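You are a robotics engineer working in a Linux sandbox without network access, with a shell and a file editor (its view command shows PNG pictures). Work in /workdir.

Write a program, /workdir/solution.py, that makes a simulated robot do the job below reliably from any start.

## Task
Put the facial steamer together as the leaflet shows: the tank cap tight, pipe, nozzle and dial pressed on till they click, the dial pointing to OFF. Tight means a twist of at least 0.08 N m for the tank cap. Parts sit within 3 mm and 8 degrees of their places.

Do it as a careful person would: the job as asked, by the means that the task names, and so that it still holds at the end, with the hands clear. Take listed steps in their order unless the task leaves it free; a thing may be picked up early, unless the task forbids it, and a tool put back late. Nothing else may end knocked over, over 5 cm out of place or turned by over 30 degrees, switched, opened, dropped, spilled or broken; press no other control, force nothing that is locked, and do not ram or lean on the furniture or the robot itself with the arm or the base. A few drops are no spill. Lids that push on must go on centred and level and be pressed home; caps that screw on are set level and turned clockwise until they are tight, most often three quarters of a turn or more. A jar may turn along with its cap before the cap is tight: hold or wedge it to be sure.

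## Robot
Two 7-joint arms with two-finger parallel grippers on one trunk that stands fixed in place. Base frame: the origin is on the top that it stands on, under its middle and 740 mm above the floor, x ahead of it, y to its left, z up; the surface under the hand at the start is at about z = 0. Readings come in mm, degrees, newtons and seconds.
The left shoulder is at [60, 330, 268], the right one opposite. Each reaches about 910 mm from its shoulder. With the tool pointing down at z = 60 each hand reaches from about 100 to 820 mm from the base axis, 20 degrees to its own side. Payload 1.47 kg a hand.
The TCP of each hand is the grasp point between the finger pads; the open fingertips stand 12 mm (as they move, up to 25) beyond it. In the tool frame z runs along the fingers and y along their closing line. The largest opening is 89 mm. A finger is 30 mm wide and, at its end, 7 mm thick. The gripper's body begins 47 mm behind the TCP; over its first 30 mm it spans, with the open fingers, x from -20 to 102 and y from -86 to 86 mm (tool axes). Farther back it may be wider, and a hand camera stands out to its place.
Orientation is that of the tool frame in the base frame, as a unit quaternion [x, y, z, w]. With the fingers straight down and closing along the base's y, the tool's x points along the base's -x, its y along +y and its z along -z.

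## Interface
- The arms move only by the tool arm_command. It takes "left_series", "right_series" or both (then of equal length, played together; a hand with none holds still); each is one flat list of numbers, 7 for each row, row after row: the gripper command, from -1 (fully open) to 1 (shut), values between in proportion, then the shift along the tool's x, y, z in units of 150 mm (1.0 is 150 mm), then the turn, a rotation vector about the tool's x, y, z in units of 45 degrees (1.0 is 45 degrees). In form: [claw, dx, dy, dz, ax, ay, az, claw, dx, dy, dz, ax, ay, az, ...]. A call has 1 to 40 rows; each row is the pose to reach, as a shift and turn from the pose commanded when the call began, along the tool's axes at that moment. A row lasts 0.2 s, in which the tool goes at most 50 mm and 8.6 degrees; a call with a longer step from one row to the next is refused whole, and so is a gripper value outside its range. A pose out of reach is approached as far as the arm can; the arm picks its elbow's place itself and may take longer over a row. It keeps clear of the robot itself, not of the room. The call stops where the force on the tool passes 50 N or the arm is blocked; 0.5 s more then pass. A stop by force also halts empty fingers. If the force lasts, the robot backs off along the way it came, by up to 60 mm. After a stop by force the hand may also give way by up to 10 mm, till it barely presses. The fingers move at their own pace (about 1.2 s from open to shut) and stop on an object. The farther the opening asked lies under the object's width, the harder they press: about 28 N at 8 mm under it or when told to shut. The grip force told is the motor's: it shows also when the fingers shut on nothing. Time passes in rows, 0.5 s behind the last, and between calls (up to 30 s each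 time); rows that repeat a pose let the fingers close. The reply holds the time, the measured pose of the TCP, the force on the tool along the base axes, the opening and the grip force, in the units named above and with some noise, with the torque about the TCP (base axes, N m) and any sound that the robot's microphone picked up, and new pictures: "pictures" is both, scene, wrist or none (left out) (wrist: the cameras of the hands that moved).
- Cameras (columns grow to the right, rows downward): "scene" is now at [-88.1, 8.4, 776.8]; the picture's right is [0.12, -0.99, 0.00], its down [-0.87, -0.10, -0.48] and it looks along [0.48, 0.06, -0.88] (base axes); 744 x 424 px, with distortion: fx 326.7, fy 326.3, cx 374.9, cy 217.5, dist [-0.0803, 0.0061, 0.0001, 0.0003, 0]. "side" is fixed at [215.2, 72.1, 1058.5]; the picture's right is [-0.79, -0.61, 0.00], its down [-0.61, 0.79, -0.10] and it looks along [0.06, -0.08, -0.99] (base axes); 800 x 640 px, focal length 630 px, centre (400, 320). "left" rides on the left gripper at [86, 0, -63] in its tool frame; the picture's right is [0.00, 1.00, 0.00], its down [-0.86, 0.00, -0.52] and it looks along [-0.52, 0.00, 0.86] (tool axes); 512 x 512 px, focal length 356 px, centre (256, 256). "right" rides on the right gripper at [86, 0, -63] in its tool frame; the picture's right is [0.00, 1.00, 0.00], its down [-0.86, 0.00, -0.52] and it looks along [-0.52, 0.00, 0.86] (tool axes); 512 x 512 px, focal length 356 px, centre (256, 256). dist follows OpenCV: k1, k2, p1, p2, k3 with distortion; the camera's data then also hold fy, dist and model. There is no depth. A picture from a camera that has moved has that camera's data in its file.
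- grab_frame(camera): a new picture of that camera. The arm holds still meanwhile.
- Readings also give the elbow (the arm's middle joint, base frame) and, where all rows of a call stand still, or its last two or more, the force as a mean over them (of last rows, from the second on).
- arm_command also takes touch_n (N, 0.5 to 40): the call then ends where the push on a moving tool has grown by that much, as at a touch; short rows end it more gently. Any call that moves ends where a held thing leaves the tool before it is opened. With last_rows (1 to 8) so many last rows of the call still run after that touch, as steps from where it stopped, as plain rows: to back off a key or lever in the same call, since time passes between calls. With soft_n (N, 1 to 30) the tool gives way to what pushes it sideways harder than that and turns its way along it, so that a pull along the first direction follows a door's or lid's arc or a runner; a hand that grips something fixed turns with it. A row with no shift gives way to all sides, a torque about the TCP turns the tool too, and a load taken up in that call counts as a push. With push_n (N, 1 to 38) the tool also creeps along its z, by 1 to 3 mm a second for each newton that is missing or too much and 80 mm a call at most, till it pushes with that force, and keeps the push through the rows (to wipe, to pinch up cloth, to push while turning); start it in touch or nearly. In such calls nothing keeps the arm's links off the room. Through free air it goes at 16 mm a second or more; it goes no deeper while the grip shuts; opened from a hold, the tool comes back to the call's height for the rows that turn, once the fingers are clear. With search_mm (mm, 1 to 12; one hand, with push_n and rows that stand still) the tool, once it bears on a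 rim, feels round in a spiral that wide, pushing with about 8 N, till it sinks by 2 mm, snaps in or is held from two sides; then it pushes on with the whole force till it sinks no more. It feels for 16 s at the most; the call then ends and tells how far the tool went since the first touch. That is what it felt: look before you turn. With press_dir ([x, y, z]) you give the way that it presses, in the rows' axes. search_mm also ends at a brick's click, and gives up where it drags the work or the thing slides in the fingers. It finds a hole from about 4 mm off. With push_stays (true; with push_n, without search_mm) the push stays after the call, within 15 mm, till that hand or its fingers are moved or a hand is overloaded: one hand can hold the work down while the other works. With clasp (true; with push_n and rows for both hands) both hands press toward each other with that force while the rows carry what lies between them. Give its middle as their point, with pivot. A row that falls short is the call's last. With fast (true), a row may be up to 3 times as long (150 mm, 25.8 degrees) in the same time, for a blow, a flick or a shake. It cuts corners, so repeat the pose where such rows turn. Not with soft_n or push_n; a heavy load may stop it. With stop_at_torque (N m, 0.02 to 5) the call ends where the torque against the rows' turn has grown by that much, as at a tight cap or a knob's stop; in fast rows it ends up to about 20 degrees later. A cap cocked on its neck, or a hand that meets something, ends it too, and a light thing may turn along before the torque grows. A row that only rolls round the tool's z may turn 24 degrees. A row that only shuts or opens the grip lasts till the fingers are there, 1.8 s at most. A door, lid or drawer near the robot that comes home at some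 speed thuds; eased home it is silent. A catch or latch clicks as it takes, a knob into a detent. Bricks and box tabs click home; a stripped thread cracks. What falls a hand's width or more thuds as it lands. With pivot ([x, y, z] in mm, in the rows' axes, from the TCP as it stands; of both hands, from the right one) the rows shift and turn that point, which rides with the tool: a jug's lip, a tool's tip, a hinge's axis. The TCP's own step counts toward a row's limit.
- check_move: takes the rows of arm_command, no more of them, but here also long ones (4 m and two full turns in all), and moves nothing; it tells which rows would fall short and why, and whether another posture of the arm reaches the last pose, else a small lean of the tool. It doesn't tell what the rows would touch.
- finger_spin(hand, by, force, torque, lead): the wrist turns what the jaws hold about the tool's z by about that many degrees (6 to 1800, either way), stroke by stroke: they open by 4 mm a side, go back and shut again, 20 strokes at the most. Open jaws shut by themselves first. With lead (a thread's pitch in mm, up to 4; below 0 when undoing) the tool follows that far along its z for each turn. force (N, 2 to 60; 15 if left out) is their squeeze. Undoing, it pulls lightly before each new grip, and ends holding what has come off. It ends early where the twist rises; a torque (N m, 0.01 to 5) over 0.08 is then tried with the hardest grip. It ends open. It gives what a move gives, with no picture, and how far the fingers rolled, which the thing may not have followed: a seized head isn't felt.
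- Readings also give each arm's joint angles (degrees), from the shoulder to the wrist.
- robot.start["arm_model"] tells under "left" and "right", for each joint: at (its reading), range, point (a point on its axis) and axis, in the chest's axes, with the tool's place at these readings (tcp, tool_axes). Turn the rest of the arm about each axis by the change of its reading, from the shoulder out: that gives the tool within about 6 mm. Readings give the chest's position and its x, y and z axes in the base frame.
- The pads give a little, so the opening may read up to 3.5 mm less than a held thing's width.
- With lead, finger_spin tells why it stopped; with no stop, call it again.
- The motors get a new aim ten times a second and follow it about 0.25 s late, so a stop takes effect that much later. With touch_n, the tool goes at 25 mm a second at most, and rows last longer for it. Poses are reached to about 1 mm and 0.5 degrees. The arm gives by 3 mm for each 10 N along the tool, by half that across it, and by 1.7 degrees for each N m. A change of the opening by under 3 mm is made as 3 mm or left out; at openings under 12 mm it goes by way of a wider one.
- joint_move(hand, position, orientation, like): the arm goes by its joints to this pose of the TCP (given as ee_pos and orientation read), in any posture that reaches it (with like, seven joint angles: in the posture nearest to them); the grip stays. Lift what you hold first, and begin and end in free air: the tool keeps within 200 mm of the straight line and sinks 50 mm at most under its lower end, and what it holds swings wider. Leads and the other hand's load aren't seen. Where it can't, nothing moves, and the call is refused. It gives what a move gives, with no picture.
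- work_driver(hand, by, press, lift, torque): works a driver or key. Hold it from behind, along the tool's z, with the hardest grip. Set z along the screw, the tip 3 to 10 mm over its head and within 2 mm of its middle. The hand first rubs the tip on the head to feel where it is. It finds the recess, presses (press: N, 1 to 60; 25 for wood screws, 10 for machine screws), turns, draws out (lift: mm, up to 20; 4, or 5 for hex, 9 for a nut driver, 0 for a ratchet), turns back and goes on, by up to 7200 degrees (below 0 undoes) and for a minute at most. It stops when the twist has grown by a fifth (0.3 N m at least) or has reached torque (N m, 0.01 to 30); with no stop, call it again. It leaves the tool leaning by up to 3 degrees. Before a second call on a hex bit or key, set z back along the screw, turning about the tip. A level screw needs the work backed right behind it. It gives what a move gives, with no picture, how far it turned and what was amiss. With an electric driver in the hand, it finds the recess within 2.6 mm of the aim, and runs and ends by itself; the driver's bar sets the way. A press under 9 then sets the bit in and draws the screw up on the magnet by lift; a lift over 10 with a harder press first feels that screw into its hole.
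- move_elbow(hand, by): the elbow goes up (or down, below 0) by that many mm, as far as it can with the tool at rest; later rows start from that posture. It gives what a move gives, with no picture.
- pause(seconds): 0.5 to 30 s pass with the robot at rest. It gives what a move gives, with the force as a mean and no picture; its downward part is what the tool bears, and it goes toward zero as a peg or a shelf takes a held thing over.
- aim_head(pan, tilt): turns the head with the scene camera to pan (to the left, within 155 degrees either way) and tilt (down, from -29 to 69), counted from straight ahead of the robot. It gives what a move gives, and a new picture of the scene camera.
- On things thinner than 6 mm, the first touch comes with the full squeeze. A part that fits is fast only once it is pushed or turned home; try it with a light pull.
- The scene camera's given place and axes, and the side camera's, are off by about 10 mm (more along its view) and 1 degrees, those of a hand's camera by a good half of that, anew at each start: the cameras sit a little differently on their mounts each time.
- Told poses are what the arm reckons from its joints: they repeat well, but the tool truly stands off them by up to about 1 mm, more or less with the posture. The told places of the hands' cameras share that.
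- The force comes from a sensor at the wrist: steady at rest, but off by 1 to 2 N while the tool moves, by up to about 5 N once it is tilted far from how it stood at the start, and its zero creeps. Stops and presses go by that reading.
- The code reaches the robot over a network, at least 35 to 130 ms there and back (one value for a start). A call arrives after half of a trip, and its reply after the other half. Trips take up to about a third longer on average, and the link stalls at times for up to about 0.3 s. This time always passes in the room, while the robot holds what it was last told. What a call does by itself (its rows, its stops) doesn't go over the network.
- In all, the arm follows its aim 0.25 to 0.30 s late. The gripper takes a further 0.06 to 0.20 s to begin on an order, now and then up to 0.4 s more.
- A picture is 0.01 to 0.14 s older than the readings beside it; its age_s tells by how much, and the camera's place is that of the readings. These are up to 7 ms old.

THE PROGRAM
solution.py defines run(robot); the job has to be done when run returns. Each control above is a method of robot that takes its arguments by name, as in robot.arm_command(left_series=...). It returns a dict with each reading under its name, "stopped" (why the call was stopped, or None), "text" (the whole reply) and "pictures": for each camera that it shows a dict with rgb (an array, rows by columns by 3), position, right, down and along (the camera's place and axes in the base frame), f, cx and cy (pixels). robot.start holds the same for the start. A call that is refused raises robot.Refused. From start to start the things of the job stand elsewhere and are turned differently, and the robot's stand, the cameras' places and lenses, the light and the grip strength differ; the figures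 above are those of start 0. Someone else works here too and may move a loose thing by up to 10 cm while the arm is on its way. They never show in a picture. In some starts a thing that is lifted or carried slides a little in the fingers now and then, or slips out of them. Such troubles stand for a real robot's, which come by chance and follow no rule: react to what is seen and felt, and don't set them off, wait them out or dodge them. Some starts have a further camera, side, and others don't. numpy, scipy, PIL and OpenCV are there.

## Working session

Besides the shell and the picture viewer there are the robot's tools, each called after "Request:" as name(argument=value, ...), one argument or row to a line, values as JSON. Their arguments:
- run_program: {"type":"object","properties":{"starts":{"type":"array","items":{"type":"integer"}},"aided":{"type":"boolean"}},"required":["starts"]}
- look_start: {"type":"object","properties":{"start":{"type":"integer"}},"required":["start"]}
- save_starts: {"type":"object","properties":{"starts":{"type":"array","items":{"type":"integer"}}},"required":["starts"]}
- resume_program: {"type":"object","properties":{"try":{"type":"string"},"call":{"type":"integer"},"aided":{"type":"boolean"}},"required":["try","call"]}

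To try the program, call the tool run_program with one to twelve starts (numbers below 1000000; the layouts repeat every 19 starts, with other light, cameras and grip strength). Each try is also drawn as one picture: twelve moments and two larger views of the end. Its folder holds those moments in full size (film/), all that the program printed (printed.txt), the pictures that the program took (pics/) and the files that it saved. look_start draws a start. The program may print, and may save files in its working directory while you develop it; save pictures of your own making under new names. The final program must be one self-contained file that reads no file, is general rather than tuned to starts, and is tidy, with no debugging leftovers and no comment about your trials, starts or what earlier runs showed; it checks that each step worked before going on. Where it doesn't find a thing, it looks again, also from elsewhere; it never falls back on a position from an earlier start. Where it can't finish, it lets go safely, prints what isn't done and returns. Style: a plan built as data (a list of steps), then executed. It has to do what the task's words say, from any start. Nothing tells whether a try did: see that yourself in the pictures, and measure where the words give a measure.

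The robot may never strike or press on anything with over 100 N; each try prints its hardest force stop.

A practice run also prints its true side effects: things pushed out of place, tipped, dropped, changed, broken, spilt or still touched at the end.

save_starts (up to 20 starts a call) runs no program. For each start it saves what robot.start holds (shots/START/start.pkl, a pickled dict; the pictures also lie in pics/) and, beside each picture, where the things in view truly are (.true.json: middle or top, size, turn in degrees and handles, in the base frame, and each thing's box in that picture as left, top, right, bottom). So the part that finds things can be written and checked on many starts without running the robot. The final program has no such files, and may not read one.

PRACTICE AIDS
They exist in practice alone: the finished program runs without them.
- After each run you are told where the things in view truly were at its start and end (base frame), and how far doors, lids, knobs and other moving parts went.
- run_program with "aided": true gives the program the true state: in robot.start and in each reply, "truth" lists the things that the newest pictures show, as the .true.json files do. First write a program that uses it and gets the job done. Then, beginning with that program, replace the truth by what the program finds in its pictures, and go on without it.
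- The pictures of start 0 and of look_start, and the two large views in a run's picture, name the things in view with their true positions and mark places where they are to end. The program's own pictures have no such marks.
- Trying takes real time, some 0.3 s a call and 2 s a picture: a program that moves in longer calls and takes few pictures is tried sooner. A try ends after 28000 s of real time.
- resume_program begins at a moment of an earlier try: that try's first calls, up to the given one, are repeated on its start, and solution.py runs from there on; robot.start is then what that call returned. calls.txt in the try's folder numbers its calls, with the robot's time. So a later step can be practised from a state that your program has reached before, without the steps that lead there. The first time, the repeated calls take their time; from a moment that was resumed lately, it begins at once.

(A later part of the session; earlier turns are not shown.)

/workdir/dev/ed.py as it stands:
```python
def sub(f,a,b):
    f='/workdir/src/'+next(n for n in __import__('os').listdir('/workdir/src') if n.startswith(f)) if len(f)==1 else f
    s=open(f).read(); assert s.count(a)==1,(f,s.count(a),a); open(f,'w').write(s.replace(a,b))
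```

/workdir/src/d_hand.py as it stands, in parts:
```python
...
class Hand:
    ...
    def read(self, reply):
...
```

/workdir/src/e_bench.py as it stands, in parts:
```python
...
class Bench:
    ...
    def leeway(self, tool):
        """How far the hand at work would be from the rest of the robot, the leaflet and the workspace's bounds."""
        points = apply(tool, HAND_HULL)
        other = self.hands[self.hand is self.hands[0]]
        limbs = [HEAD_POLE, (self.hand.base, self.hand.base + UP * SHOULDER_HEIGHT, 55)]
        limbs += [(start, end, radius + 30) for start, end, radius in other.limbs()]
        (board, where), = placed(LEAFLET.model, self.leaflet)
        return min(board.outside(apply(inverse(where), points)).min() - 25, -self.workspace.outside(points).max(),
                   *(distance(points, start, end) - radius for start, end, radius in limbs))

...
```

```bash
cd /workdir && sed -n '/^DIAL = Thing/,$p' src/b_things.py; sed -n '1,/rgb = (np.asarray/p' src/c_vision.py; sed -n '/def hands_for/,/return None/p' src/e_bench.py
```

```text
DIAL = Thing("dial",
             turned([(0, 11), (3.3, 11), (3.3, 0), (12, 0), (12, 16), (11, 17), (0, 17)], "pink"),
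             12, 17, width=24, flank=(1, 16), grip=3)
PARTS = [TANK, NOZZLE, PIPE, BASKET, DIAL, WICK, FILTER, CAP]  # the most telling looks first


LEANS = (0, -8, 8, -15, 15, -22, 22, -30, 30, -38, 38, -45, 45)
STROKE = 125.0  # the wrist's angle at either end of a stroke on the cap


@dataclass(frozen=True)
class Seat:
    """Where a part belongs on the body."""
    spot: tuple
    foot: float             # the height of its underside when it is home
    mouth: float            # the height at which it begins to enter
    onto: tuple = ()        # the parts that it goes on, in or over
    push: float = 8.0       # the push with which it is set on
    clicks: bool = False
    aimed: bool = False     # whether it has to point the way that the body does
    leans: tuple = LEANS    # those that the hand may have when it sets the part on
    wrist: float = 0.0      # the angle that the wrist had best have then

    def pose(self, foot=None):
        return upright(*self.spot[:2], self.foot if foot is None else foot)


SEATS = {
    FILTER: Seat(WELL, 45, 53, push=14),
    TANK: Seat(WELL, 45, 63, (FILTER,)),
    CAP: Seat(WELL, 130, 143, (TANK,), leans=(0,), wrist=STROKE),
    PIPE: Seat(SOCKET, 45, 62, clicks=True),
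    BASKET: Seat(SOCKET, 127, 145, (PIPE,)),
    WICK: Seat(SOCKET, 130, 155, (PIPE, BASKET)),
    NOZZLE: Seat(SOCKET, 131, 145, (PIPE, BASKET, WICK), clicks=True, aimed=True),
    DIAL: Seat(SHAFT, 45, 54, clicks=True, aimed=True),
}


# ----------------------------------------------------------------------------
# The gripper, in the tool frame, and its poses on a part, in the part's frame.
# A hand that leans by more than zero has its camera on the upper side.
# ----------------------------------------------------------------------------

FULL_OPENING = 88.8
FINGER_ROOM = 13.0          # how much wider than a part the fingers open
PAD_HALF_WIDTH, PAD_LENGTH = 15.0, 30.0
HAND_BODY = (block((-27, -52, -44), (27, 52, -80))
             + block((-38, -54, -80), (38, 54, -200))
             + block((-56, -18, -82), (-38, 18, -118))
             + block((-50, -50, -200), (50, 50, -295))
             + block((70, -24, -56), (108, 24, -100))
             + block((38, -15, -95), (100, 15, -130)))


def fingertip(opening):
    """How far the fingertips stand beyond the TCP."""
    return float(np.interp(opening, (0, 12, 24, 36, 52, 70, 89), (24.4, 25.3, 25.2, 24.6, 22.7, 18.5, 12.3)))


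def lowest_fingertip(tool, opening):
    """The height of the fingertips' lower end with the tool at this pose."""
    return apply(tool, [(side * PAD_HALF_WIDTH, 0, fingertip(opening)) for side in (-1, 1)])[:, 2].min()


def fingers(opening):
    tip, inner, half = fingertip(opening), opening / 2, PAD_HALF_WIDTH
    return [box for side in (-1, 1) for box in (
        block((-half, side * inner, tip), (half, side * (inner + 7), tip - 12))
        + block((-half, side * inner, tip - 12), (half, side * (inner + 13), tip - 55))
        + block((-11, side * (inner + 5), tip - 30), (11, side * (inner + 30), tip - 55))
        + block((-11, side * inner, tip - 55), (11, side * (0.7 * inner + 54), tip - 100)))]


@cache
def hand_skin(opening):
    return np.vstack([skin_of(fingers(opening), 4.0), skin_of(HAND_BODY, 9.0)])


def touching(height, yaw, lean, opening, aside):
    """The lower end of the fingertips at this height, and this far to the side of the part's axis."""
    side = 1 if lean >= 0 else -1
    return (spun(yaw) @ pose((side * aside, 0, height)) @ tipped(180 + lean)
            @ pose((side * PAD_HALF_WIDTH, 0, -fingertip(opening))))


def gripping(part, yaw, lean):
    """The grip with which a part is set on. The more the hand leans, the nearer its axis is to the pads' corner."""
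    aside = min(PAD_HALF_WIDTH, 3 / max(abs(math.tan(math.radians(lean))), 0.01))
    return touching(part.grip, yaw, lean, part.width, aside)


def pressing(part, yaw, lean):
    """The fingertips on the middle of a part's top."""
    return touching(part.height, yaw, lean, part.hollow, 1.5 if lean else PAD_HALF_WIDTH)


def fits(part, grip):
    """Whether no more of a part than its flank is in the hand's way."""
    skin = apply(inverse(grip), part.skin)
    return not any(box.contains(skin).any() for box, _ in fingers(part.width + 2) + HAND_BODY)


def purchase(part, grip):
    """The length of a part's flank that lies between the pads."""
    tip = fingertip(part.width)
    pads = Box((-PAD_HALF_WIDTH, -1, tip), (PAD_HALF_WIDTH, 1, tip - PAD_LENGTH))
    return int(pads.contains(apply(inverse(grip), UP * np.arange(*part.flank)[:, None])).sum())


def off_floor(grip, opening, rest, clearance):
    """The grip, drawn back so far that the fingertips clear the floor on which the part has this rest."""
    return inverse(rest) @ raised(rest @ grip, max(clearance - lowest_fingertip(rest @ grip, opening), 0))


# ----------------------------------------------------------------------------
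# Seeing: a thing's edges are projected into a picture and compared with it
# ----------------------------------------------------------------------------

CHANNELS = np.array([(0.33, 0.33, 0.33), (1.5, -2.1, 0.6), (0.3, 0.9, -1.2)], np.float32)  # light, red, yellow
HUES = {"yellow": (0, 0, 1), "green": (0, -1, 0), "blue": (0, -0.5, -0.85), "pink": (0, 1, 0),
        "dark": (-1, 0, 0), "grey": (0, 0, -1)}     # how the channels differ from those of what is round it
SHADES = {"yellow": (0.09, 0.94), "green": (-0.86, 0.29), "blue": (-0.22, -0.52), "pink": (0.47, 0.08),
          "dark": (0, 0), "white": (0, 0)}          # red and yellow as shares of the light
CLEAR_EDGE = 0.035  # the change per pixel, as a share of the brightness
NOISE_FLOOR = 100   # the least brightness that counts, in units of the picture's noise
DIRECTIONS = 16
SCAN_POINTS = 70


def told_camera(picture):
    camera = np.eye(4)
    camera[:3, :3] = Rotation.from_matrix(np.c_[picture["right"], picture["down"], picture["along"]]).as_matrix()
    camera[:3, 3] = picture["position"]
    return camera


class View:
    """A picture without distortion or colour cast, the pose of its camera, and the scene of the hand that bears it."""

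    def __init__(self, picture, camera, white=1.0, own=()):
        self.camera, self.eye, self.own = camera, camera[:3, 3], list(own)
        self.focal = np.array([picture["f"], picture.get("fy", picture["f"])])
        self.centre = np.array([picture["cx"], picture["cy"]]) - 0.5
        rgb = (np.asarray(picture["rgb"]) / white).astype(np.float32)
    def hands_for(self, *points):
        """Sets each hand to work in turn that sees truly and is near enough to all points, the nearest first."""
        able = [self.hand] if self.hand.load else [hand for hand in self.hands if hand.calibrated]
        ways = {hand: np.array([span(point, hand.base) for point in points]) for hand in able}
        for hand in sorted(able, key=lambda hand: (ways[hand] ** 4).sum()):
            if ways[hand].max() < 620:
                yield self.use(hand)

    def use(self, hand):
        if hand is not self.hand:
            self.park(self.hand)
            self.hand = hand
            hand.rest(0.5)
        return hand

    def overlook(self, point, height, wrist=0.0):
        """A view of a point, from as near this height and wrist angle as can be; None if no hand gets there."""
        for hand in self.hands_for(point):
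            lengthened = hand_skin(FULL_OPENING) + (0, 0, hand.hang() - 10)
            approach, scene, options = Approach(self, lengthened, wrist), self.scene(), []
            for z, angle in product(np.arange(height, LOOKOUT + 1, 30), range(-160, 161, 20)):
                tool = hand.overlooking(point, z, angle)
                eye = apply(tool, CAMERA)
                hidden = cast(scene, eye, np.array([point - eye]))[0][0] < 0.85
                options.append(((z - height) / 25 + 8 * hidden + ((angle - wrist) / 50) ** 2, tool))
            goal = approach.cheapest(options)
            if goal is not None:
                hand.opening = hand.opening if hand.load else 70.0
                self.fly(goal)
                if hand.tool[2, 3] > goal[2, 3] + 5:
                    hand.lower(goal)
                return hand.look()
        return None
```

```bash
cd /workdir && cat dev/build.py dev/wrap.py dev/h_drop.py dev/p.sh; ls dev; ls
```

```text
"""build.py final | [until=N] [resume=RUN:step.action[:call]] [hook=file]"""
import sys,glob,pickle,ast
src=''.join(open(f).read() for f in sorted(glob.glob('/workdir/src/*.py')))
o=dict(a.split('=') for a in sys.argv[1:] if '=' in a)
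if 'final' not in sys.argv:
    res=None
    if 'resume' in o:
        run,ij,*c=o['resume'].split(':'); i,j=map(int,ij.split('.'))
        st=pickle.load(open(glob.glob(f'/workdir/runs/{run}*/states.pkl')[0],'rb'))
        k=[k for k in st if k[:2]==(i,j) and (not c or k[2]==int(c[0]))][0]; res=(k[2],i,j,st[k]); print('resume at call',k[2])
    src+='\n_RESUME=%r\n_UNTIL=%d\n_PAD=%d\n_HOOK=None\n'%(res,int(o.get('until',99)),int(o.get('pad',0)))+open('/workdir/dev/wrap.py').read()
    if 'hook' in o: src+=open(o['hook']).read()
ast.parse(src); open('/workdir/solution.py','w').write(src)
print(len(src.splitlines()),'lines')


# ---- DEV WRAPPER ----
import sys as _sys, pickle as _pk, time as _time, traceback as _tb
np.set_printoptions(precision=1, suppress=True, linewidth=220)
_NAMES={'steamer leaflet':LEAFLET,'steamer body':BODY,'charcoal filter':FILTER,'water tank':TANK,'tank cap':CAP,'steam pipe':PIPE,'aroma basket':BASKET,'aroma wick':WICK,'swivel nozzle':NOZZLE,'dial knob':DIAL}
_BY={t.name:t for t in _NAMES.values()}
_TRUTH={}; _LOG=[]; _FITS=[]; _STATES={}; _P=[None]
def _tpose(t):
    p=upright(t['centre'][0],t['centre'][1],t['foot_top_z'][0],t['yaw'])
    return p@pose((0,9,0)) if 'nozzle' in t['name'] else p
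def _who(skip=2):
    f=_sys._getframe(skip); o=[]
    while f and f.f_code.co_name not in('run','_run'):
        n=f.f_code.co_name
        if not n.startswith(('_','<')) and n not in('play','call','carry_out','attempt') and [n]!=o[-1:]: o.append(n)
        f=f.f_back
    return '>'.join(reversed(o))
class _Proxy:
    def __init__(s,robot): s.r=robot; s.n=_RESUME[0] if _RESUME else 0; s.start=robot.start; s.Refused=robot.Refused; s.keep('start',{},robot.start); s.bench=None
    def keep(s,name,kw,rep):
        for t in rep.get('truth') or []:
            if t['name'] in _NAMES: _TRUTH[_NAMES[t['name']]]=t
        r=dict(rep); r['pictures']={k:{**p,'rgb':cv2.imencode('.png',np.asarray(p['rgb']),[16,1])[1]} for k,p in (rep.get('pictures') or {}).items()}
        _LOG.append((s.n,name,kw,r))
    def __getattr__(s,name):
        def call(**kw):
            try: rep=getattr(s.r,name)(**kw)
            except s.Refused as e:
                print('   REFUSED',name,_who(),str(e)[:200]); _LOG.append((s.n,name,kw,None)); raise
            s.n+=1
            s.keep(name,kw,rep)
            if name=='check_move':
                if 'short' in rep['text']: print('   check',_who()[-40:],rep['text'][:130])
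                elif not _STATES.get('okay'): _STATES['okay']=1; print('   check ok text:',rep['text'][:200])
                return rep
            side=next((k[:-7] for k in kw if k.endswith('_series')),kw.get('camera',kw.get('hand')))
            if side in('left','right'):
                T=pose(rep[side+'_ee_pos'],Rotation.from_quat(rep[side+'_orientation']).as_rotvec(degrees=True))
                extra=[l[:130] for l in rep['text'].split('\n') if not l.startswith(('left','right','chest','head','t:'))]
                if kw.get('pictures'): print('%d LOOK %s %s %s'%(s.n,side[0],_who(),T[:3,3]))
                else: print('%d t%.0f %s %s %s yaw%.0f j7 %.0f F%s T%s w%.1f'%(s.n,rep['t'],side[0],_who(),T[:3,3],yaw_of(T),rep[side+'_joint angles'][6],np.array(rep.get(side+'_mean force',rep[side+'_force'])),rep[side+'_ft_torque'],rep[side+'_width']),{k:v for k,v in kw.items() if k in('push_n','search_mm')} or '',extra or '')
            else: print(s.n,name,kw)
            return rep
        return call
_refine=refine
def _err(th,p):
    if th not in _TRUTH: return ''
    t=_TRUTH[th]
    if t['tilt']>3: return 'mid err%s TILT%d/%d'%((apply(p,th.middle)-t['centre']),t['tilt'],tilt_of(p))
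    g=_tpose(t); return 'err%s'%(p-g)[:3,3]+(' %.1f'%wrap(bearing(p[:,0])-bearing(g[:,0])) if th.period or th is DIAL else '')
def refine(views,model,guess,others,slack,reach=4.0):
    r=_refine(views,model,guess,others,slack,reach)
    th=next((t for t in (*_NAMES.values(),TRAY,LEAFLET) if t.model is model),BODY if model[0][0] is BODY.model[0][0] else None)
    who=_who().split('>')[-3:]
    print('      fit %s %s %.2f/%.2f e%.0f at%s moved%s %s'%(th.name if th else 'stack','>'.join(who),r.support,r.shown,r.evidence,r.pose[:3,3],(r.pose-guess)[:3,3],_err(th,r.pose)))
    _FITS.append((_P[0].n,th and th.name,who,[v.camera for v in views],guess,slack,reach,r.pose,r.support,r.shown,_TRUTH.get(th),_P[0].bench.hand.white))
    return r
_see_held=see_held
def see_held(bench,view):
    h=bench.hand; a=h.carried(); _see_held(bench,view); b=h.carried()
    print('      held',h.load.part.name,'before',_err(h.load.part,a),'after',_err(h.load.part,b),'SLIDE %.1f'%(a-b)[2,3] if abs((a-b)[2,3])>.1 else '')
    _FITS.append((_P[0].n,h.load.part.name,['held'],[view.camera],a,None,None,b,0,0,_TRUTH.get(h.load.part),h.white))
_pick=pick
def pick(bench,part,grip,girth,rest):
    t=bench.loose[part]@grip; h=bench.hand
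    print('   PICK',part.name,h.side,'polar',h.polar(t),'stretch %.0f'%h.stretch(t),'leeway %.0f'%bench.leeway(t),'tilt %.0f->%.0f'%(tilt_of(bench.loose[part]),tilt_of(rest)),'purchase',purchase(part,grip),'cpu %.0f'%_time.process_time())
    return _pick(bench,part,grip,girth,rest)
_solve=solve_mount
def solve_mount(shots,mount):
    m,b,s=_solve(shots,mount); d=inverse(mount)@m
    print('   MOUNT',d[:3,3],turn_of(d).round(2).tolist(),'support %.2f'%s,'body err',(b-_tpose(_TRUTH[BODY]))[:2,3] if BODY in _TRUTH else b[:2,3])
    return m,b,s
_mark=read_mark
def read_mark(view,dial):
    m=_mark(view,dial)
    print('      mark',m if m is None else 'dial yaw %.1f'%bearing(m[:,0]),'true',_TRUTH.get(DIAL,{}).get('yaw'))
    return m
def _plain(v):
    if isinstance(v,Thing): return ('thing',v.name)
    if isinstance(v,Hand): return ('hand',v.side)
    if isinstance(v,Box): return ('box',[v.low.tolist(),v.high.tolist()])
    if isinstance(v,Load): return ('load',[_plain(x) for x in vars(v).values()])
    if isinstance(v,np.ndarray): return ('array',v.tolist())
    if isinstance(v,dict): return ('dict',[(_plain(k),_plain(x)) for k,x in v.items()])
    if isinstance(v,(list,set)): return (type(v).__name__,[_plain(x) for x in v])
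    return ('raw',v.item() if isinstance(v,np.generic) else v)
def _unplain(v,b):
    k,x=v
    return {'thing':lambda:_BY[x],'hand':lambda:b.hands[x=='right'],'array':lambda:np.array(x),'dict':lambda:{_unplain(p,b):_unplain(q,b) for p,q in x},'list':lambda:[_unplain(p,b) for p in x],'set':lambda:{_unplain(p,b) for p in x},'raw':lambda:x,'box':lambda:Box(*x),'load':lambda:Load(*[_unplain(p,b) for p in x])}[k]()
def _state(b): return [{k:_plain(v) for k,v in vars(o).items() if k not in('robot','hands')} for o in (b,*b.hands)]
def _restore(b,st):
    for o,d in zip((b,*b.hands),st):
        for k,v in d.items(): setattr(o,k,_unplain(v,b))
_init=Bench.__init__
def _init2(b,robot):
    _init(b,robot); robot.bench=b
    if _RESUME: _restore(b,_RESUME[3])
Bench.__init__=_init2
def _traced(i,j,f):
    def _g(bench,part):
        _STATES[i,j,_P[0].n]=_state(bench)
        print('== step %d.%d %s %s (call %d, cpu %.0f)'%(i,j,f.__name__,part.name,_P[0].n,_time.process_time()))
        if _TRUTH.get(part): print('      truth',_TRUTH[part]['centre'],_TRUTH[part]['yaw'],_TRUTH[part]['tilt'],_TRUTH[part]['foot_top_z'])
        return f(bench,part)
    return _g
PLAN[:]=[Step(s.aim,s.part,tuple(_traced(i,j,f) for j,f in enumerate(s.actions) if not _RESUME or (i,j)>=_RESUME[1:3])) for i,s in enumerate(PLAN) if (not _RESUME or i>=_RESUME[1]) and i<=_UNTIL]
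_run=run
def run(robot):
    _P[0]=p=_Proxy(robot)
    try:
        if _HOOK: _HOOK(p)
        else: _run(p)
    except Exception: print(_tb.format_exc()[-1500:])
    finally:
        _pk.dump((_LOG,_FITS),open('log.pkl','wb')); _pk.dump(_STATES,open('states.pkl','wb'))
        print('END calls',p.n,'cpu %.0f'%_time.process_time())
        if _PAD: print(' '*2600)
        if _PAD: print('TROUBLES',_TROUBLES)
_TROUBLES=[]
def _tinit(self,*a):
    Exception.__init__(self,*a); _TROUBLES.append((_P[0].n,a[0])); print('!! TROUBLE',a[0])
Trouble.__init__=_tinit

def _HOOK(p):
    b=Bench(p); find_body(b,None)
    try: find_parts(b,None)
    except Trouble: pass
    rng=np.random.default_rng(int(abs(p.start['left_ee_pos'][0])*10))
    for part in (FILTER,TANK,CAP,DIAL,PIPE,BASKET,WICK,NOZZLE):
        try:
            b.loose={q:_tpose(_TRUTH[q]) for q in PARTS if q in _TRUTH and _TRUTH[q]['tilt']<3}
            if part not in b.loose: print('DROP skip',part.name,_TRUTH.get(part)); continue
            take(b,part); h=b.hand
            home,_=seat_approach(b,part).cheapest(seated(b,part,inverse(h.held)))
            if home is None: home=seated(b,part,inverse(h.held))[0]
            top=shifted(h.tool,UP*(min(295,160+h.hang())-h.tool[2,3])); goal=shifted(home,UP*(top[2,3]-home[2,3]))
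            u=rng.uniform(-.6,.8)
            if u>0: h.move(top); rows=h.route(h.aim,goal); k=int(u*len(rows))
            else: rows=h.route(h.aim,top); k=int(-u/.6*len(rows))
            rows=rows+rows[-1:]*3
            ser=np.array(h.series(rows)[h.side+'_series']).reshape(-1,7); h.opening=part.width+FINGER_ROOM
            ser[max(k-1,0):,0]=1-2*h.opening/FULL_OPENING
            h.part=None; rep=p.arm_command(**{h.side+'_series':ser.ravel().tolist()}); h.read(rep); h.aim=h.tool
            at=(rows[k]@h.held)[:3,3]; p.pause(seconds=4)
            b.overlook(at*(1,1,0),LOOKOUT); p.grab_frame(camera='scene')
            t=_TRUTH[part]; print('DROP',part.name,'from',at,'->',t['centre'],'yaw',t['yaw'],'tilt',t['tilt'],t['foot_top_z'],'dist %.0f'%np.linalg.norm(at[:2]-t['centre'][:2]))
            c=np.array(t['centre'])
            for z,w in ((LOOKOUT,60),(200,0),(200,-70)):
                b.overlook(c,z,w)
        except Trouble as e:
            b.hand.part=None; b.hand.set_opening(60); b.hand.rise(280)
    for q in PARTS: t=_TRUTH[q]; print('FINAL',q.name,t['centre'],t['yaw'],t['tilt'],t['foot_top_z'])
#!/bin/bash
# p.sh RUN [grep pattern]
f=$(ls -d /workdir/runs/$1* | head -1)/printed.txt
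grep -v "scan_part\|^ *$" $f | cut -c1-${W:-190}
a.png
b.png
build.py
c.png
cal0.pkl
cal1.pkl
col.pkl
crop.py
e1.py
e10.py
e11.py
e12.py
e13.py
e2.py
e3.py
e4.py
e5.py
e6.py
e7.py
e8.py
e9.py
ed.py
elb.py
f.py
geo1.py
geo2.py
geo3.py
geo4.py
geo5.py
geo6.py
geo7.py
h_drop.py
h_room.py
lib.py
m0.png
m1.png
m2.png
mkset.py
mont.py
old_f_work.py
old_g_plan.py
p.sh
s1.txt
s2.txt
set.pkl
shape.py
t1.py
t10.py
t11.py
t2.py
t3.py
t4.py
t5.py
t6.py
t7.py
t8.py
t9.py
tab.py
v.py
vz.py
wrap.py
dev
pics
runs
shots
solution.py
src
src_v1
start0
```

```bash
cd /workdir && python - <<'E'
exec(open('dev/ed.py').read())
sub('e','points)).min() - 25,','points)).min() - 35,')
E
python dev/build.py pad=1
```

```text
2069 lines
```

Request:
run_program(
  starts=[0,11,14,2],
  aided=true,
)

```text
start 0: the program ran to its end; ended at 3725 s after 2260 calls; force stops 0; side effects: none; picture: runs/025_start0/film.png
truly, at the start (base frame, mm): steamer body middle [299.0, 13.0, 32.0], turned -78.0 degrees; charcoal filter middle [345.0, 257.0, 19.0], turned -90.0 degrees; water tank middle [335.0, 322.0, 53.0], turned -90.0 degrees; aroma basket middle [271.0, -175.0, 18.0], turned -95.0 degrees; aroma wick middle [340.0, -186.0, 23.0], turned -95.0 degrees; tank cap middle [275.0, 192.0, 13.0], turned -90.0 degrees; steam pipe middle [321.0, -340.0, 54.0], turned -95.0 degrees; swivel nozzle middle [320.0, -257.0, 41.0], turned -75.0 degrees; dial knob middle [345.0, 197.0, 13.0], turned -150.0 degrees; steamer leaflet middle [590.0, -49.0, 133.0], turned -77.0 degrees; right steamer tray middle [293.0, -262.0, 7.0], turned -95.0 degrees; left steamer tray middle [305.0, 277.0, 7.0], turned -90.0 degrees; honey stock carton middle [690.0, 375.0, 55.0], turned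 -91.0 degrees; olive stock carton middle [690.0, -430.0, 55.0], turned -92.0 degrees
truly, at the end (base frame, mm): steamer body middle [299.0, 13.0, 32.0], turned -78.0 degrees; charcoal filter middle [311.0, 59.0, 60.0], turned -63.0 degrees; water tank middle [311.0, 59.0, 94.0], turned 100.0 degrees; aroma basket middle [330.0, -25.0, 141.0], turned -83.0 degrees; aroma wick middle [331.0, -25.0, 149.0], turned -82.0 degrees; tank cap middle [311.0, 59.0, 139.0], turned 131.0 degrees; steam pipe middle [330.0, -25.0, 95.0], turned -53.0 degrees; swivel nozzle middle [321.0, -27.0, 168.0], turned -77.0 degrees; dial knob middle [304.0, 278.0, 13.0], turned -31.0 degrees; right steamer tray middle [293.0, -262.0, 7.0], turned -95.0 degrees; left steamer tray middle [305.0, 277.0, 7.0], turned -90.0 degrees; olive stock carton middle [690.0, -430.0, 55.0], turned -92.0 degrees; honey stock carton middle [690.0, 375.0, 55.0], turned -91.0 degrees; steamer leaflet middle [590.0, -49.0, 133.0], turned -77.0 degrees; aloe stock carton middle [690.0, 615.0, 55.0], turned -88.0 degrees
                                                                                                                                                                                                                                                                                                                                                                                                                                                                                                                                                                                                                                                                                                                                                                                                                                                                                                                                                                                                                                                                                                                                                                                                                                                                                                                                                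                                                                                                                                                                                                                                                                                                                                                                                                                                                                                                                                                                                                                                                                                                                                                                                                                                                                                                  
TROUBLES [(373, 'the nozzle is turned 6 degrees from where it should point'), (793, 'the dial cannot be taken as it is needed'), (1161, 'the dial cannot be taken as it is needed'), (1525, 'the dial cannot be taken as it is needed'), (1897, 'the dial cannot be taken as it is needed'), (2256, 'the dial cannot be taken as it is needed')]

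start 11: the program ran to its end; ended at 3605 s after 1704 calls; force stops 0; side effects: none; picture: runs/025_start11/film.png
truly, at the start (base frame, mm): steamer body middle [204.0, -244.0, 32.0], turned -78.0 degrees; charcoal filter middle [245.0, 7.0, 19.0], turned -90.0 degrees; water tank middle [235.0, 72.0, 53.0], turned -90.0 degrees; aroma basket middle [163.0, -437.0, 18.0], turned -89.0 degrees; aroma wick middle [233.0, -441.0, 23.0], turned -89.0 degrees; tank cap middle [175.0, -58.0, 13.0], turned -90.0 degrees; steam pipe middle [231.0, -596.0, 54.0], turned -89.0 degrees; swivel nozzle middle [221.0, -514.0, 41.0], turned -69.0 degrees; dial knob middle [245.0, -53.0, 13.0], turned -150.0 degrees; right steamer tray middle [194.0, -522.0, 7.0], turned -89.0 degrees; left steamer tray middle [205.0, 27.0, 7.0], turned -90.0 degrees; steamer leaflet middle [470.0, -279.0, 133.0], turned -101.0 degrees; honey stock carton middle [590.0, 125.0, 55.0], turned -91.0 degrees
truly, at the end (base frame, mm): steamer body middle [205.0, -244.0, 32.0], turned -78.0 degrees; charcoal filter middle [218.0, -198.0, 60.0], turned 177.0 degrees; water tank middle [218.0, -198.0, 94.0], turned -131.0 degrees; aroma basket middle [235.0, -283.0, 141.0], turned -32.0 degrees; aroma wick middle [235.0, -283.0, 149.0], turned -2.0 degrees; tank cap middle [218.0, -198.0, 139.0], turned -41.0 degrees; steam pipe middle [236.0, -282.0, 95.0], turned -17.0 degrees; swivel nozzle middle [225.0, -285.0, 169.0], turned -77.0 degrees; dial knob middle [205.0, 12.0, 13.0], turned -60.0 degrees; right steamer tray middle [194.0, -522.0, 7.0], turned -89.0 degrees; aloe stock carton middle [590.0, 365.0, 55.0], turned -88.0 degrees; honey stock carton middle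 [590.0, 125.0, 55.0], turned -91.0 degrees; olive stock carton middle [590.0, -680.0, 55.0], turned -92.0 degrees
                                                                                                                                                                                                                                                                                                                                                                                                                                                                                                                                                                                                                                                                                                                                                                                                                                                                                                                                                                                                                                                                                                                                                                                                                                                                                                                                                                                                                                                                                                                                                                                                                                                                                                                                                                                                                                                                                                                                                                                                                                                                                                                                                                                                                                                                                                                       
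TROUBLES [(589, 'the dial cannot be taken as it is needed'), (866, 'the dial cannot be taken as it is needed'), (1148, 'the dial cannot be taken as it is needed'), (1427, 'the dial cannot be taken as it is needed'), (1699, 'the dial cannot be taken as it is needed')]

start 14: the program ran to its end; ended at 721 s after 450 calls; force stops 0; side effects: none; picture: runs/025_start14/film.png
truly, at the start (base frame, mm): steamer body middle [308.0, 23.0, 32.0], turned -78.0 degrees; charcoal filter middle [345.0, 257.0, 19.0], turned -90.0 degrees; water tank middle [335.0, 322.0, 53.0], turned -90.0 degrees; aroma basket middle [273.0, -208.0, 18.0], turned -80.0 degrees; aroma wick middle [343.0, -200.0, 23.0], turned -80.0 degrees; tank cap middle [275.0, 192.0, 13.0], turned -90.0 degrees; steam pipe middle [366.0, -354.0, 54.0], turned -80.0 degrees; swivel nozzle middle [343.0, -274.0, 41.0], turned -60.0 degrees; dial knob middle [345.0, 197.0, 13.0], turned -150.0 degrees; steamer leaflet middle [564.0, -81.0, 133.0], turned -91.0 degrees; right steamer tray middle [318.0, -286.0, 7.0], turned -80.0 degrees; left steamer tray middle [305.0, 277.0, 7.0], turned -90.0 degrees; honey stock carton middle [690.0, 375.0, 55.0], turned -91.0 degrees; olive stock carton middle [690.0, -430.0, 55.0], turned -92.0 degrees
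truly, at the end (base frame, mm): steamer body middle [308.0, 23.0, 32.0], turned -78.0 degrees; charcoal filter middle [322.0, 69.0, 60.0], turned -94.0 degrees; water tank middle [322.0, 68.0, 94.0], turned -147.0 degrees; aroma basket middle [339.0, -15.0, 141.0], turned -67.0 degrees; aroma wick middle [339.0, -15.0, 149.0], turned -105.0 degrees; tank cap middle [322.0, 68.0, 139.0], turned -103.0 degrees; steam pipe middle [339.0, -15.0, 95.0], turned 7.0 degrees; swivel nozzle middle [331.0, -17.0, 169.0], turned -77.0 degrees; dial knob middle [272.0, 16.0, 54.0], turned -80.0 degrees; right steamer tray middle [318.0, -286.0, 7.0], turned -80.0 degrees; left steamer tray middle [305.0, 277.0, 7.0], turned -90.0 degrees; olive stock carton middle [690.0, -430.0, 55.0], turned -92.0 degrees; steamer leaflet middle [564.0, -81.0, 133.0], turned -91.0 degrees; honey stock carton middle [690.0, 375.0, 55.0], turned -91.0 degrees; aloe stock carton middle [690.0, 615.0, 55.0], turned -88.0 degrees
                                                                                                                                                                                                                                                                                                                                                                                                                                                                                                                                                                                                                                                                                                                                                                                                                                                                                                                                                                                                                                                                                                                                                                                                                                                                                                                                                                                                                                      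                                                                                                                                                                                                                                                                                                                                                                                                                                                                                                                                                                                                                                                                                                                                                                                                                                                                                                                                                                                                                                                                                                                                                 
TROUBLES []

start 2: the program ran to its end; ended at 794 s after 463 calls; force stops 0; side effects: none; picture: runs/025_start2/film.png
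truly, at the start (base frame, mm): steamer body middle [299.0, 24.0, 32.0], turned -91.0 degrees; charcoal filter middle [345.0, 257.0, 19.0], turned -90.0 degrees; water tank middle [335.0, 322.0, 53.0], turned -90.0 degrees; aroma basket middle [273.0, -227.0, 18.0], turned -76.0 degrees; aroma wick middle [342.0, -215.0, 23.0], turned -76.0 degrees; tank cap middle [275.0, 192.0, 13.0], turned -90.0 degrees; steam pipe middle [375.0, -367.0, 54.0], turned -76.0 degrees; swivel nozzle middle [347.0, -289.0, 41.0], turned -56.0 degrees; dial knob middle [345.0, 197.0, 13.0], turned -150.0 degrees; steamer leaflet middle [608.0, -7.0, 133.0], turned -98.0 degrees; left steamer tray middle [305.0, 277.0, 7.0], turned -90.0 degrees; right steamer tray middle [323.0, -302.0, 7.0], turned -76.0 degrees; honey stock carton middle [690.0, 375.0, 55.0], turned -91.0 degrees
truly, at the end (base frame, mm): steamer body middle [299.0, 24.0, 32.0], turned -91.0 degrees; charcoal filter middle [322.0, 65.0, 60.0], turned -91.0 degrees; water tank middle [322.0, 65.0, 94.0], turned 109.0 degrees; aroma basket middle [320.0, -21.0, 141.0], turned -62.0 degrees; aroma wick middle [320.0, -20.0, 149.0], turned -77.0 degrees; tank cap middle [322.0, 65.0, 139.0], turned -111.0 degrees; steam pipe middle [320.0, -20.0, 95.0], turned -32.0 degrees; swivel nozzle middle [311.0, -20.0, 168.0], turned -91.0 degrees; dial knob middle [262.0, 25.0, 54.0], turned -94.0 degrees; right steamer tray middle [323.0, -302.0, 7.0], turned -76.0 degrees; left steamer tray middle [305.0, 277.0, 7.0], turned -90.0 degrees; olive stock carton middle [690.0, -430.0, 55.0], turned -92.0 degrees; honey stock carton middle [690.0, 375.0, 55.0], turned -91.0 degrees; aloe stock carton middle [690.0, 615.0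, 55.0], turned -88.0 degrees
                                                                                                                                                                                                                                                                                                                                                                                                                                                                                                                                                                                                                                                                                                                                                                                                                                                                                                                                                                                                                                                                                                                                                                                                                                                                                                                                                                                                                                                                                                                                                                                                                                                                                                                                                                                                                                                                                                                                                                                                                                                                                                                                                                                                                                                                                                                                                                                                                                                                  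                                                                                                                     
TROUBLES []
```

```bash
cd /workdir; W=200 dev/p.sh 025_start0 | grep "== step\|TROUBLE\|PICK\|MOUNT\|held \|mark" | head -120
```

```text
== step 0.0 find_body body (call 0, cpu 1)
   MOUNT [-4.4  0.5 -9.2] [0.03, -0.06, -0.06] support 0.73 body err [-0.4  0.1]
   MOUNT [ 3.5 -0.9  1.3] [0.14, 0.35, -0.0] support 0.72 body err [-0.  -0.3]
== step 1.0 find_parts tray (call 43, cpu 37)
      mark dial yaw -150.1 true -150.0
== step 2.0 set_on filter (call 59, cpu 56)
   PICK filter left polar [-14.4 294.5  48.8 -60.6  -0.    0.    0. ] stretch 220 leeway 60 tilt 0->0 purchase 8 cpu 56
      mark dial yaw -150.1 true -150.0
      mark dial yaw -150.0 true -150.0
      held filter before err[ 0.4 -0.7  0.4] after err[ 0.4 -0.7  0.4] 
== step 2.1 press_home filter (call 81, cpu 58)
== step 3.0 set_on tank (call 89, cpu 59)
   PICK tank left polar [ -1.7 275.1  76.7   1.7   0.    0.    0. ] stretch 207 leeway 111 tilt 0->0 purchase 22 cpu 60
      mark dial yaw -150.3 true -150.0
      mark dial yaw -149.4 true -150.0
   PICK tank left polar [  6.9 215.6  76.7  -6.9   0.    0.    0. ] stretch 150 leeway 103 tilt 0->0 purchase 22 cpu 64
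      held tank before err[-0.1  0.1 -0.2] after err[-0.1  0.1 -0.2] 
== step 3.1 press_home tank (call 121, cpu 65)
== step 4.0 set_on cap (call 128, cpu 65)
   PICK cap left polar [-32.7 255.2  34.1 122.7   0.    0.    0. ] stretch 180 leeway 79 tilt 0->0 purchase 10 cpu 65
      mark dial yaw -149.0 true -150.0
      mark dial yaw -149.9 true -150.0
      held cap before err[-0.2 -0.3  0.2] after err[-0.2 -0.3  0.2] 
== step 4.1 screw_down cap (call 156, cpu 67)
== step 4.2 tighten cap (call 216, cpu 68)
== step 4.3 press_home cap (call 238, cpu 68)
== step 5.0 set_on pipe (call 246, cpu 69)
   PICK pipe right polar [ -2.2 260.7 115.9   2.2   0.    0.    0. ] stretch 208 leeway 150 tilt 0->0 purchase 0 cpu 70
      held pipe before err[-0.8 -0.2  0. ] after err[-0.8 -0.2  0. ] 
== step 5.1 press_home pipe (call 270, cpu 71)
== step 6.0 set_on basket (call 282, cpu 72)
   PICK basket right polar [ 36.6 261.   48.5  -6.6  -0.    0.   -0. ] stretch 187 leeway 145 tilt 0->0 purchase 8 cpu 72
      held basket before err[-0.3 -0.2  0.2] after err[-0.3 -0.2  0.2] 
== step 6.1 press_home basket (call 305, cpu 73)
== step 7.0 set_on wick (call 312, cpu 74)
   PICK wick right polar [ 27.2 314.6  55.8   2.8  -0.    0.   -0. ] stretch 241 leeway 90 tilt 0->0 purchase 8 cpu 74
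      held wick before err[-0.9 -0.4  0.2] after err[-0.9 -0.4  0.2] 
== step 7.1 press_home wick (call 335, cpu 75)
== step 8.0 set_on nozzle (call 344, cpu 76)
   PICK nozzle right polar [ 15.5 278.2  53.1  -0.8   0.    0.    0. ] stretch 205 leeway 117 tilt 0->0 purchase 24 cpu 76
      held nozzle before err[-0.1 -0.8  0.1] -5.2 after err[-0.1 -0.8  0.1] -5.2 
== step 8.1 check_aim nozzle (call 369, cpu 77)
!! TROUBLE the nozzle is turned 6 degrees from where it should point
== step 8.0 set_on nozzle (call 374, cpu 77)
   PICK nozzle right polar [ 48.5 406.5 189.  -30.2  -0.   -0.   -0. ] stretch 371 leeway 125 tilt 0->0 purchase 24 cpu 77
      held nozzle before err[-0.6 -0.9  0.4] 0.6 after err[-0.6 -0.9  0.4] 0.6 
== step 8.1 check_aim nozzle (call 397, cpu 78)
== step 8.2 press_home nozzle (call 401, cpu 79)
== step 9.0 set_on dial (call 414, cpu 79)
   PICK dial left polar [-25.1 314.5  31.2 -34.8  -0.    0.   -0. ] stretch 239 leeway 42 tilt 0->0 purchase 14 cpu 83
      mark dial yaw -151.0 true -150.0
      mark dial yaw -149.2 true -150.0
      mark dial yaw -61.1 true -61.0
   PICK dial left polar [-12.3 250.2  31.3  11.2   0.    0.    0. ] stretch 175 leeway 89 tilt 0->0 purchase 13 cpu 87
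      mark dial yaw -62.1 true -61.0
      mark dial yaw -60.3 true -61.0
      mark dial yaw -56.4 true -56.0
   PICK dial left polar [-12.2 249.4  31.5 -14.1  -0.   -0.   -0. ] stretch 174 leeway 55 tilt 0->0 purchase 13 cpu 91
      mark dial yaw -56.7 true -56.0
      mark dial yaw -56.3 true -56.0
      mark dial yaw -30.2 true -30.0
   PICK dial left polar [-12.3 249.3  31.2  12.1   0.   -0.    0. ] stretch 174 leeway 89 tilt 0->0 purchase 14 cpu 95
      mark dial yaw -29.6 true -30.0
      mark dial yaw -30.3 true -30.0
      mark dial yaw -33.7 true -34.0
   PICK dial left polar [-12.4 249.8  31.5   8.7  -0.    0.   -0. ] stretch 174 leeway 87 tilt 0->0 purchase 13 cpu 99
      mark dial yaw -33.2 true -34.0
      mark dial yaw -33.1 true -34.0
      mark dial yaw -30.7 true -31.0
   PICK dial left polar [-12.4 248.8  31.6  11.6   0.    0.    0. ] stretch 173 leeway 90 tilt 0->0 purchase 13 cpu 103
      mark dial yaw -31.6 true -31.0
      mark dial yaw -31.9 true -31.0
      mark dial yaw -33.5 true -33.0
   PICK dial left polar [-12.4 249.1  31.5   8.9   0.   -0.    0. ] stretch 173 leeway 87 tilt 0->0 purchase 13 cpu 108
      mark dial yaw -33.4 true -33.0
      mark dial yaw -33.5 true -33.0
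      mark dial yaw -30.4 true -30.0
   PICK dial left polar [-12.3 249.6  31.4  11.9  -0.    0.   -0. ] stretch 174 leeway 89 tilt 0->0 purchase 13 cpu 112
      mark dial yaw -30.6 true -30.0
      mark dial yaw -28.4 true -30.0
      mark dial yaw -31.9 true -32.0
!! TROUBLE the dial cannot be taken as it is needed
== step 9.0 set_on dial (call 795, cpu 113)
   PICK dial left polar [-12.3 249.8  31.6  10.4  -0.   -0.   -0. ] stretch 174 leeway 90 tilt 0->0 purchase 14 cpu 116
      mark dial yaw -31.6 true -32.0
      mark dial yaw -31.5 true -32.0
      mark dial yaw -30.9 true -30.0
   PICK dial left polar [-12.4 249.3  31.6  11.5  -0.   -0.   -0. ] stretch 174 leeway 90 tilt 0->0 purchase 13 cpu 121
      mark dial yaw -31.3 true -30.0
      mark dial yaw -30.0 true -30.0
      mark dial yaw -30.2 true -30.0
   PICK dial left polar [-12.4 249.6  31.7  12.2   0.   -0.    0. ] stretch 174 leeway 89 tilt 0->0 purchase 14 cpu 125
      mark dial yaw -30.4 true -30.0
      mark dial yaw -29.6 true -30.0
      mark dial yaw -30.5 true -30.0
   PICK dial left polar [-12.2 248.9  31.5  11.7  -0.    0.   -0. ] stretch 173 leeway 90 tilt 0->0 purchase 13 cpu 130
      mark dial yaw -30.0 true -30.0
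      mark dial yaw -30.3 true -30.0
      mark dial yaw -33.6 true -34.0
   PICK dial left polar [-12.1 248.9  31.6   8.5   0.   -0.    0. ] stretch 173 leeway 88 tilt 0->0 purchase 14 cpu 134
      mark dial yaw -33.6 true -34.0
      mark dial yaw -33.4 true -34.0
      mark dial yaw -30.6 true -30.0
   PICK dial left polar [-12.4 249.1  31.5  11.8   0.   -0.    0. ] stretch 173 leeway 90 tilt 0->0 purchase 14 cpu 139
      mark dial yaw -30.1 true -30.0
      mark dial yaw -28.6 true -30.0
      mark dial yaw -31.1 true -31.0
   PICK dial left polar [-12.3 249.7  31.4  11.2   0.    0.    0. ] stretch 174 leeway 90 tilt 0->0 purchase 13 cpu 143
      mark dial yaw -31.9 true -31.0
      mark dial yaw -31.1 true -31.0
      mark dial yaw -30.9 true -31.0
   PICK dial left polar [-12.4 249.9  31.3  11.4   0.    0.    0. ] stretch 174 leeway 89 tilt 0->0 purchase 13 cpu 148
      mark dial yaw -30.5 true -31.0
      mark dial yaw -30.1 true -31.0
      mark dial yaw -30.6 true -31.0
!! TROUBLE the dial cannot be taken as it is needed
== step 9.0 set_on dial (call 1163, cpu 150)
   PICK dial left polar [-12.3 249.8  31.6  11.7   0.    0.    0. ] stretch 174 leeway 89 tilt 0->0 purchase 13 cpu 153
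      mark dial yaw -30.6 true -31.0
      mark dial yaw -30.0 true -31.0
```

```bash
cd /workdir && W=200 dev/p.sh 025_start11 | grep "== step\|TROUBLE\|PICK\|MOUNT\|held \|mark" | head -90
```

```text
== step 0.0 find_body body (call 0, cpu 1)
   MOUNT [5.2 4.  2.3] [0.9, -0.09, 0.5] support 0.68 body err [-0.1 -0.3]
== step 1.0 find_parts tray (call 24, cpu 22)
      mark dial yaw -149.9 true -150.0
== step 2.0 set_on filter (call 37, cpu 41)
   PICK filter right polar [ 61.2 384.2  48.8  73.8  -0.    0.   -0. ] stretch 309 leeway 96 tilt 0->0 purchase 8 cpu 42
      mark dial yaw -150.2 true -150.0
      held filter before err[-0.  -0.   0.6] after err[-0.  -0.   0.6] 
== step 2.1 press_home filter (call 60, cpu 43)
== step 3.0 set_on tank (call 68, cpu 43)
   PICK tank right polar [ 66.5 437.5  76.7  -6.5  -0.    0.   -0. ] stretch 366 leeway 105 tilt 0->0 purchase 22 cpu 44
      mark None true -150.0
      held tank before err[-0.7 -0.8 -0.2] after err[-0.7 -0.8 -0.2] 
== step 3.1 press_home tank (call 90, cpu 45)
== step 4.0 set_on cap (call 98, cpu 46)
   PICK cap right polar [ 67.  294.8  34.1  23.    0.    0.    0. ] stretch 219 leeway 48 tilt 0->0 purchase 10 cpu 46
      mark dial yaw -149.7 true -150.0
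      mark dial yaw -150.1 true -150.0
      held cap before err[-0.3 -1.2 -0.2] after err[-0.3 -1.2 -0.2] 
== step 4.1 screw_down cap (call 128, cpu 47)
== step 4.2 tighten cap (call 173, cpu 48)
== step 4.3 press_home cap (call 200, cpu 49)
== step 5.0 set_on pipe (call 208, cpu 49)
   PICK pipe right polar [-57.3 315.3 115.9  -2.7  -0.   -0.   -0. ] stretch 257 leeway 59 tilt 0->0 purchase 0 cpu 51
      held pipe before err[-0.5 -0.  -0.4] after err[-0.5 -0.  -0.4] 
== step 5.1 press_home pipe (call 232, cpu 52)
== step 6.0 set_on basket (call 241, cpu 52)
   PICK basket right polar [-46.5 151.3  50.3   1.5  -0.   -8.   -0. ] stretch 117 leeway 52 tilt 0->0 purchase 6 cpu 53
      held basket before err[ 0.1 -0.7 -0.2] after err[ 0.1 -0.7 -0.2] 
== step 6.1 press_home basket (call 263, cpu 54)
== step 7.0 set_on wick (call 271, cpu 55)
   PICK wick right polar [-32.8 204.8  55.8 -42.2  -0.    0.    0. ] stretch 133 leeway 39 tilt 0->0 purchase 8 cpu 55
      held wick before err[-0.4 -1.5 -0.3] after err[-0.4 -1.5 -0.3] 
== step 7.1 press_home wick (call 295, cpu 56)
== step 8.0 set_on nozzle (call 303, cpu 57)
   PICK nozzle right polar [-47.1 247.3  53.1  68.    0.    0.    0. ] stretch 174 leeway 5 tilt 0->0 purchase 24 cpu 57
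      held nozzle before err[-0.1 -0.2 -0.5] -0.7 after err[-0.1 -0.2 -0.5] -0.7 
== step 8.1 check_aim nozzle (call 327, cpu 58)
== step 8.2 press_home nozzle (call 331, cpu 58)
== step 9.0 set_on dial (call 344, cpu 59)
   PICK dial right polar [ 56.3 332.1  31.2  33.7   0.   -0.    0. ] stretch 256 leeway 86 tilt 0->0 purchase 14 cpu 61
      mark dial yaw -150.0 true -150.0
      mark None true -155.0
      mark dial yaw -154.9 true -155.0
   PICK dial right polar [ 67.9 390.7  31.2 -12.8  -0.    0.    0. ] stretch 315 leeway 69 tilt 0->0 purchase 14 cpu 65
      mark dial yaw -155.0 true -155.0
      mark dial yaw -155.2 true -155.0
      mark dial yaw -90.2 true -90.0
   PICK dial right polar [ 67.9 384.9  31.1  -8.2  -0.   -0.   -0. ] stretch 309 leeway 67 tilt 0->0 purchase 13 cpu 69
      mark dial yaw -90.3 true -90.0
      mark dial yaw -90.0 true -90.0
      mark dial yaw -60.4 true -60.0
   PICK dial right polar [ 67.9 384.   31.   -8.3   0.    0.    0. ] stretch 308 leeway 66 tilt 0->0 purchase 13 cpu 72
      mark dial yaw -60.9 true -60.0
      mark dial yaw -60.4 true -60.0
      mark dial yaw -59.7 true -60.0
   PICK dial right polar [ 67.8 384.6  31.1  -7.5   0.   -0.    0. ] stretch 309 leeway 67 tilt 0->0 purchase 14 cpu 76
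      mark dial yaw -60.2 true -60.0
      mark dial yaw -60.2 true -60.0
      mark dial yaw -59.3 true -60.0
   PICK dial right polar [ 67.8 385.6  31.1  -7.2  -0.   -0.   -0. ] stretch 310 leeway 68 tilt 0->0 purchase 14 cpu 81
      mark dial yaw -58.4 true -60.0
      mark dial yaw -59.7 true -60.0
      mark dial yaw -60.1 true -60.0
   PICK dial right polar [ 67.8 385.   31.2  -7.9  -0.   -0.    0. ] stretch 309 leeway 67 tilt 0->0 purchase 13 cpu 84
      mark dial yaw -61.1 true -60.0
      mark dial yaw -60.1 true -60.0
      mark dial yaw -60.1 true -60.0
   PICK dial right polar [ 67.9 384.6  31.1  -8.    0.   -0.    0. ] stretch 309 leeway 66 tilt 0->0 purchase 13 cpu 88
      mark dial yaw -60.0 true -60.0
      mark dial yaw -59.8 true -60.0
      mark dial yaw -60.1 true -60.0
!! TROUBLE the dial cannot be taken as it is needed
== step 9.0 set_on dial (call 591, cpu 90)
   PICK dial right polar [ 68.  384.8  31.2  -8.1   0.   -0.    0. ] stretch 309 leeway 66 tilt 0->0 purchase 13 cpu 92
      mark dial yaw -59.4 true -60.0
      mark dial yaw -60.1 true -60.0
      mark dial yaw -60.2 true -60.0
   PICK dial right polar [ 68.  384.2  31.4  -8.2   0.   -0.    0. ] stretch 308 leeway 66 tilt 0->0 purchase 13 cpu 95
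      mark dial yaw -59.4 true -60.0
      mark dial yaw -60.8 true -60.0
      mark dial yaw -59.9 true -60.0
   PICK dial right polar [ 68.  384.4  31.2  -7.8  -0.    0.   -0. ] stretch 309 leeway 66 tilt 0->0 purchase 13 cpu 99
      mark dial yaw -59.4 true -60.0
      mark dial yaw -59.5 true -60.0
      mark dial yaw -60.1 true -60.0
   PICK dial right polar [ 67.9 384.1  31.   -8.    0.    0.    0. ] stretch 308 leeway 67 tilt 0->0 purchase 13 cpu 104
      mark dial yaw -59.7 true -60.0
      mark dial yaw -60.1 true -60.0
      mark dial yaw -60.3 true -60.0
```

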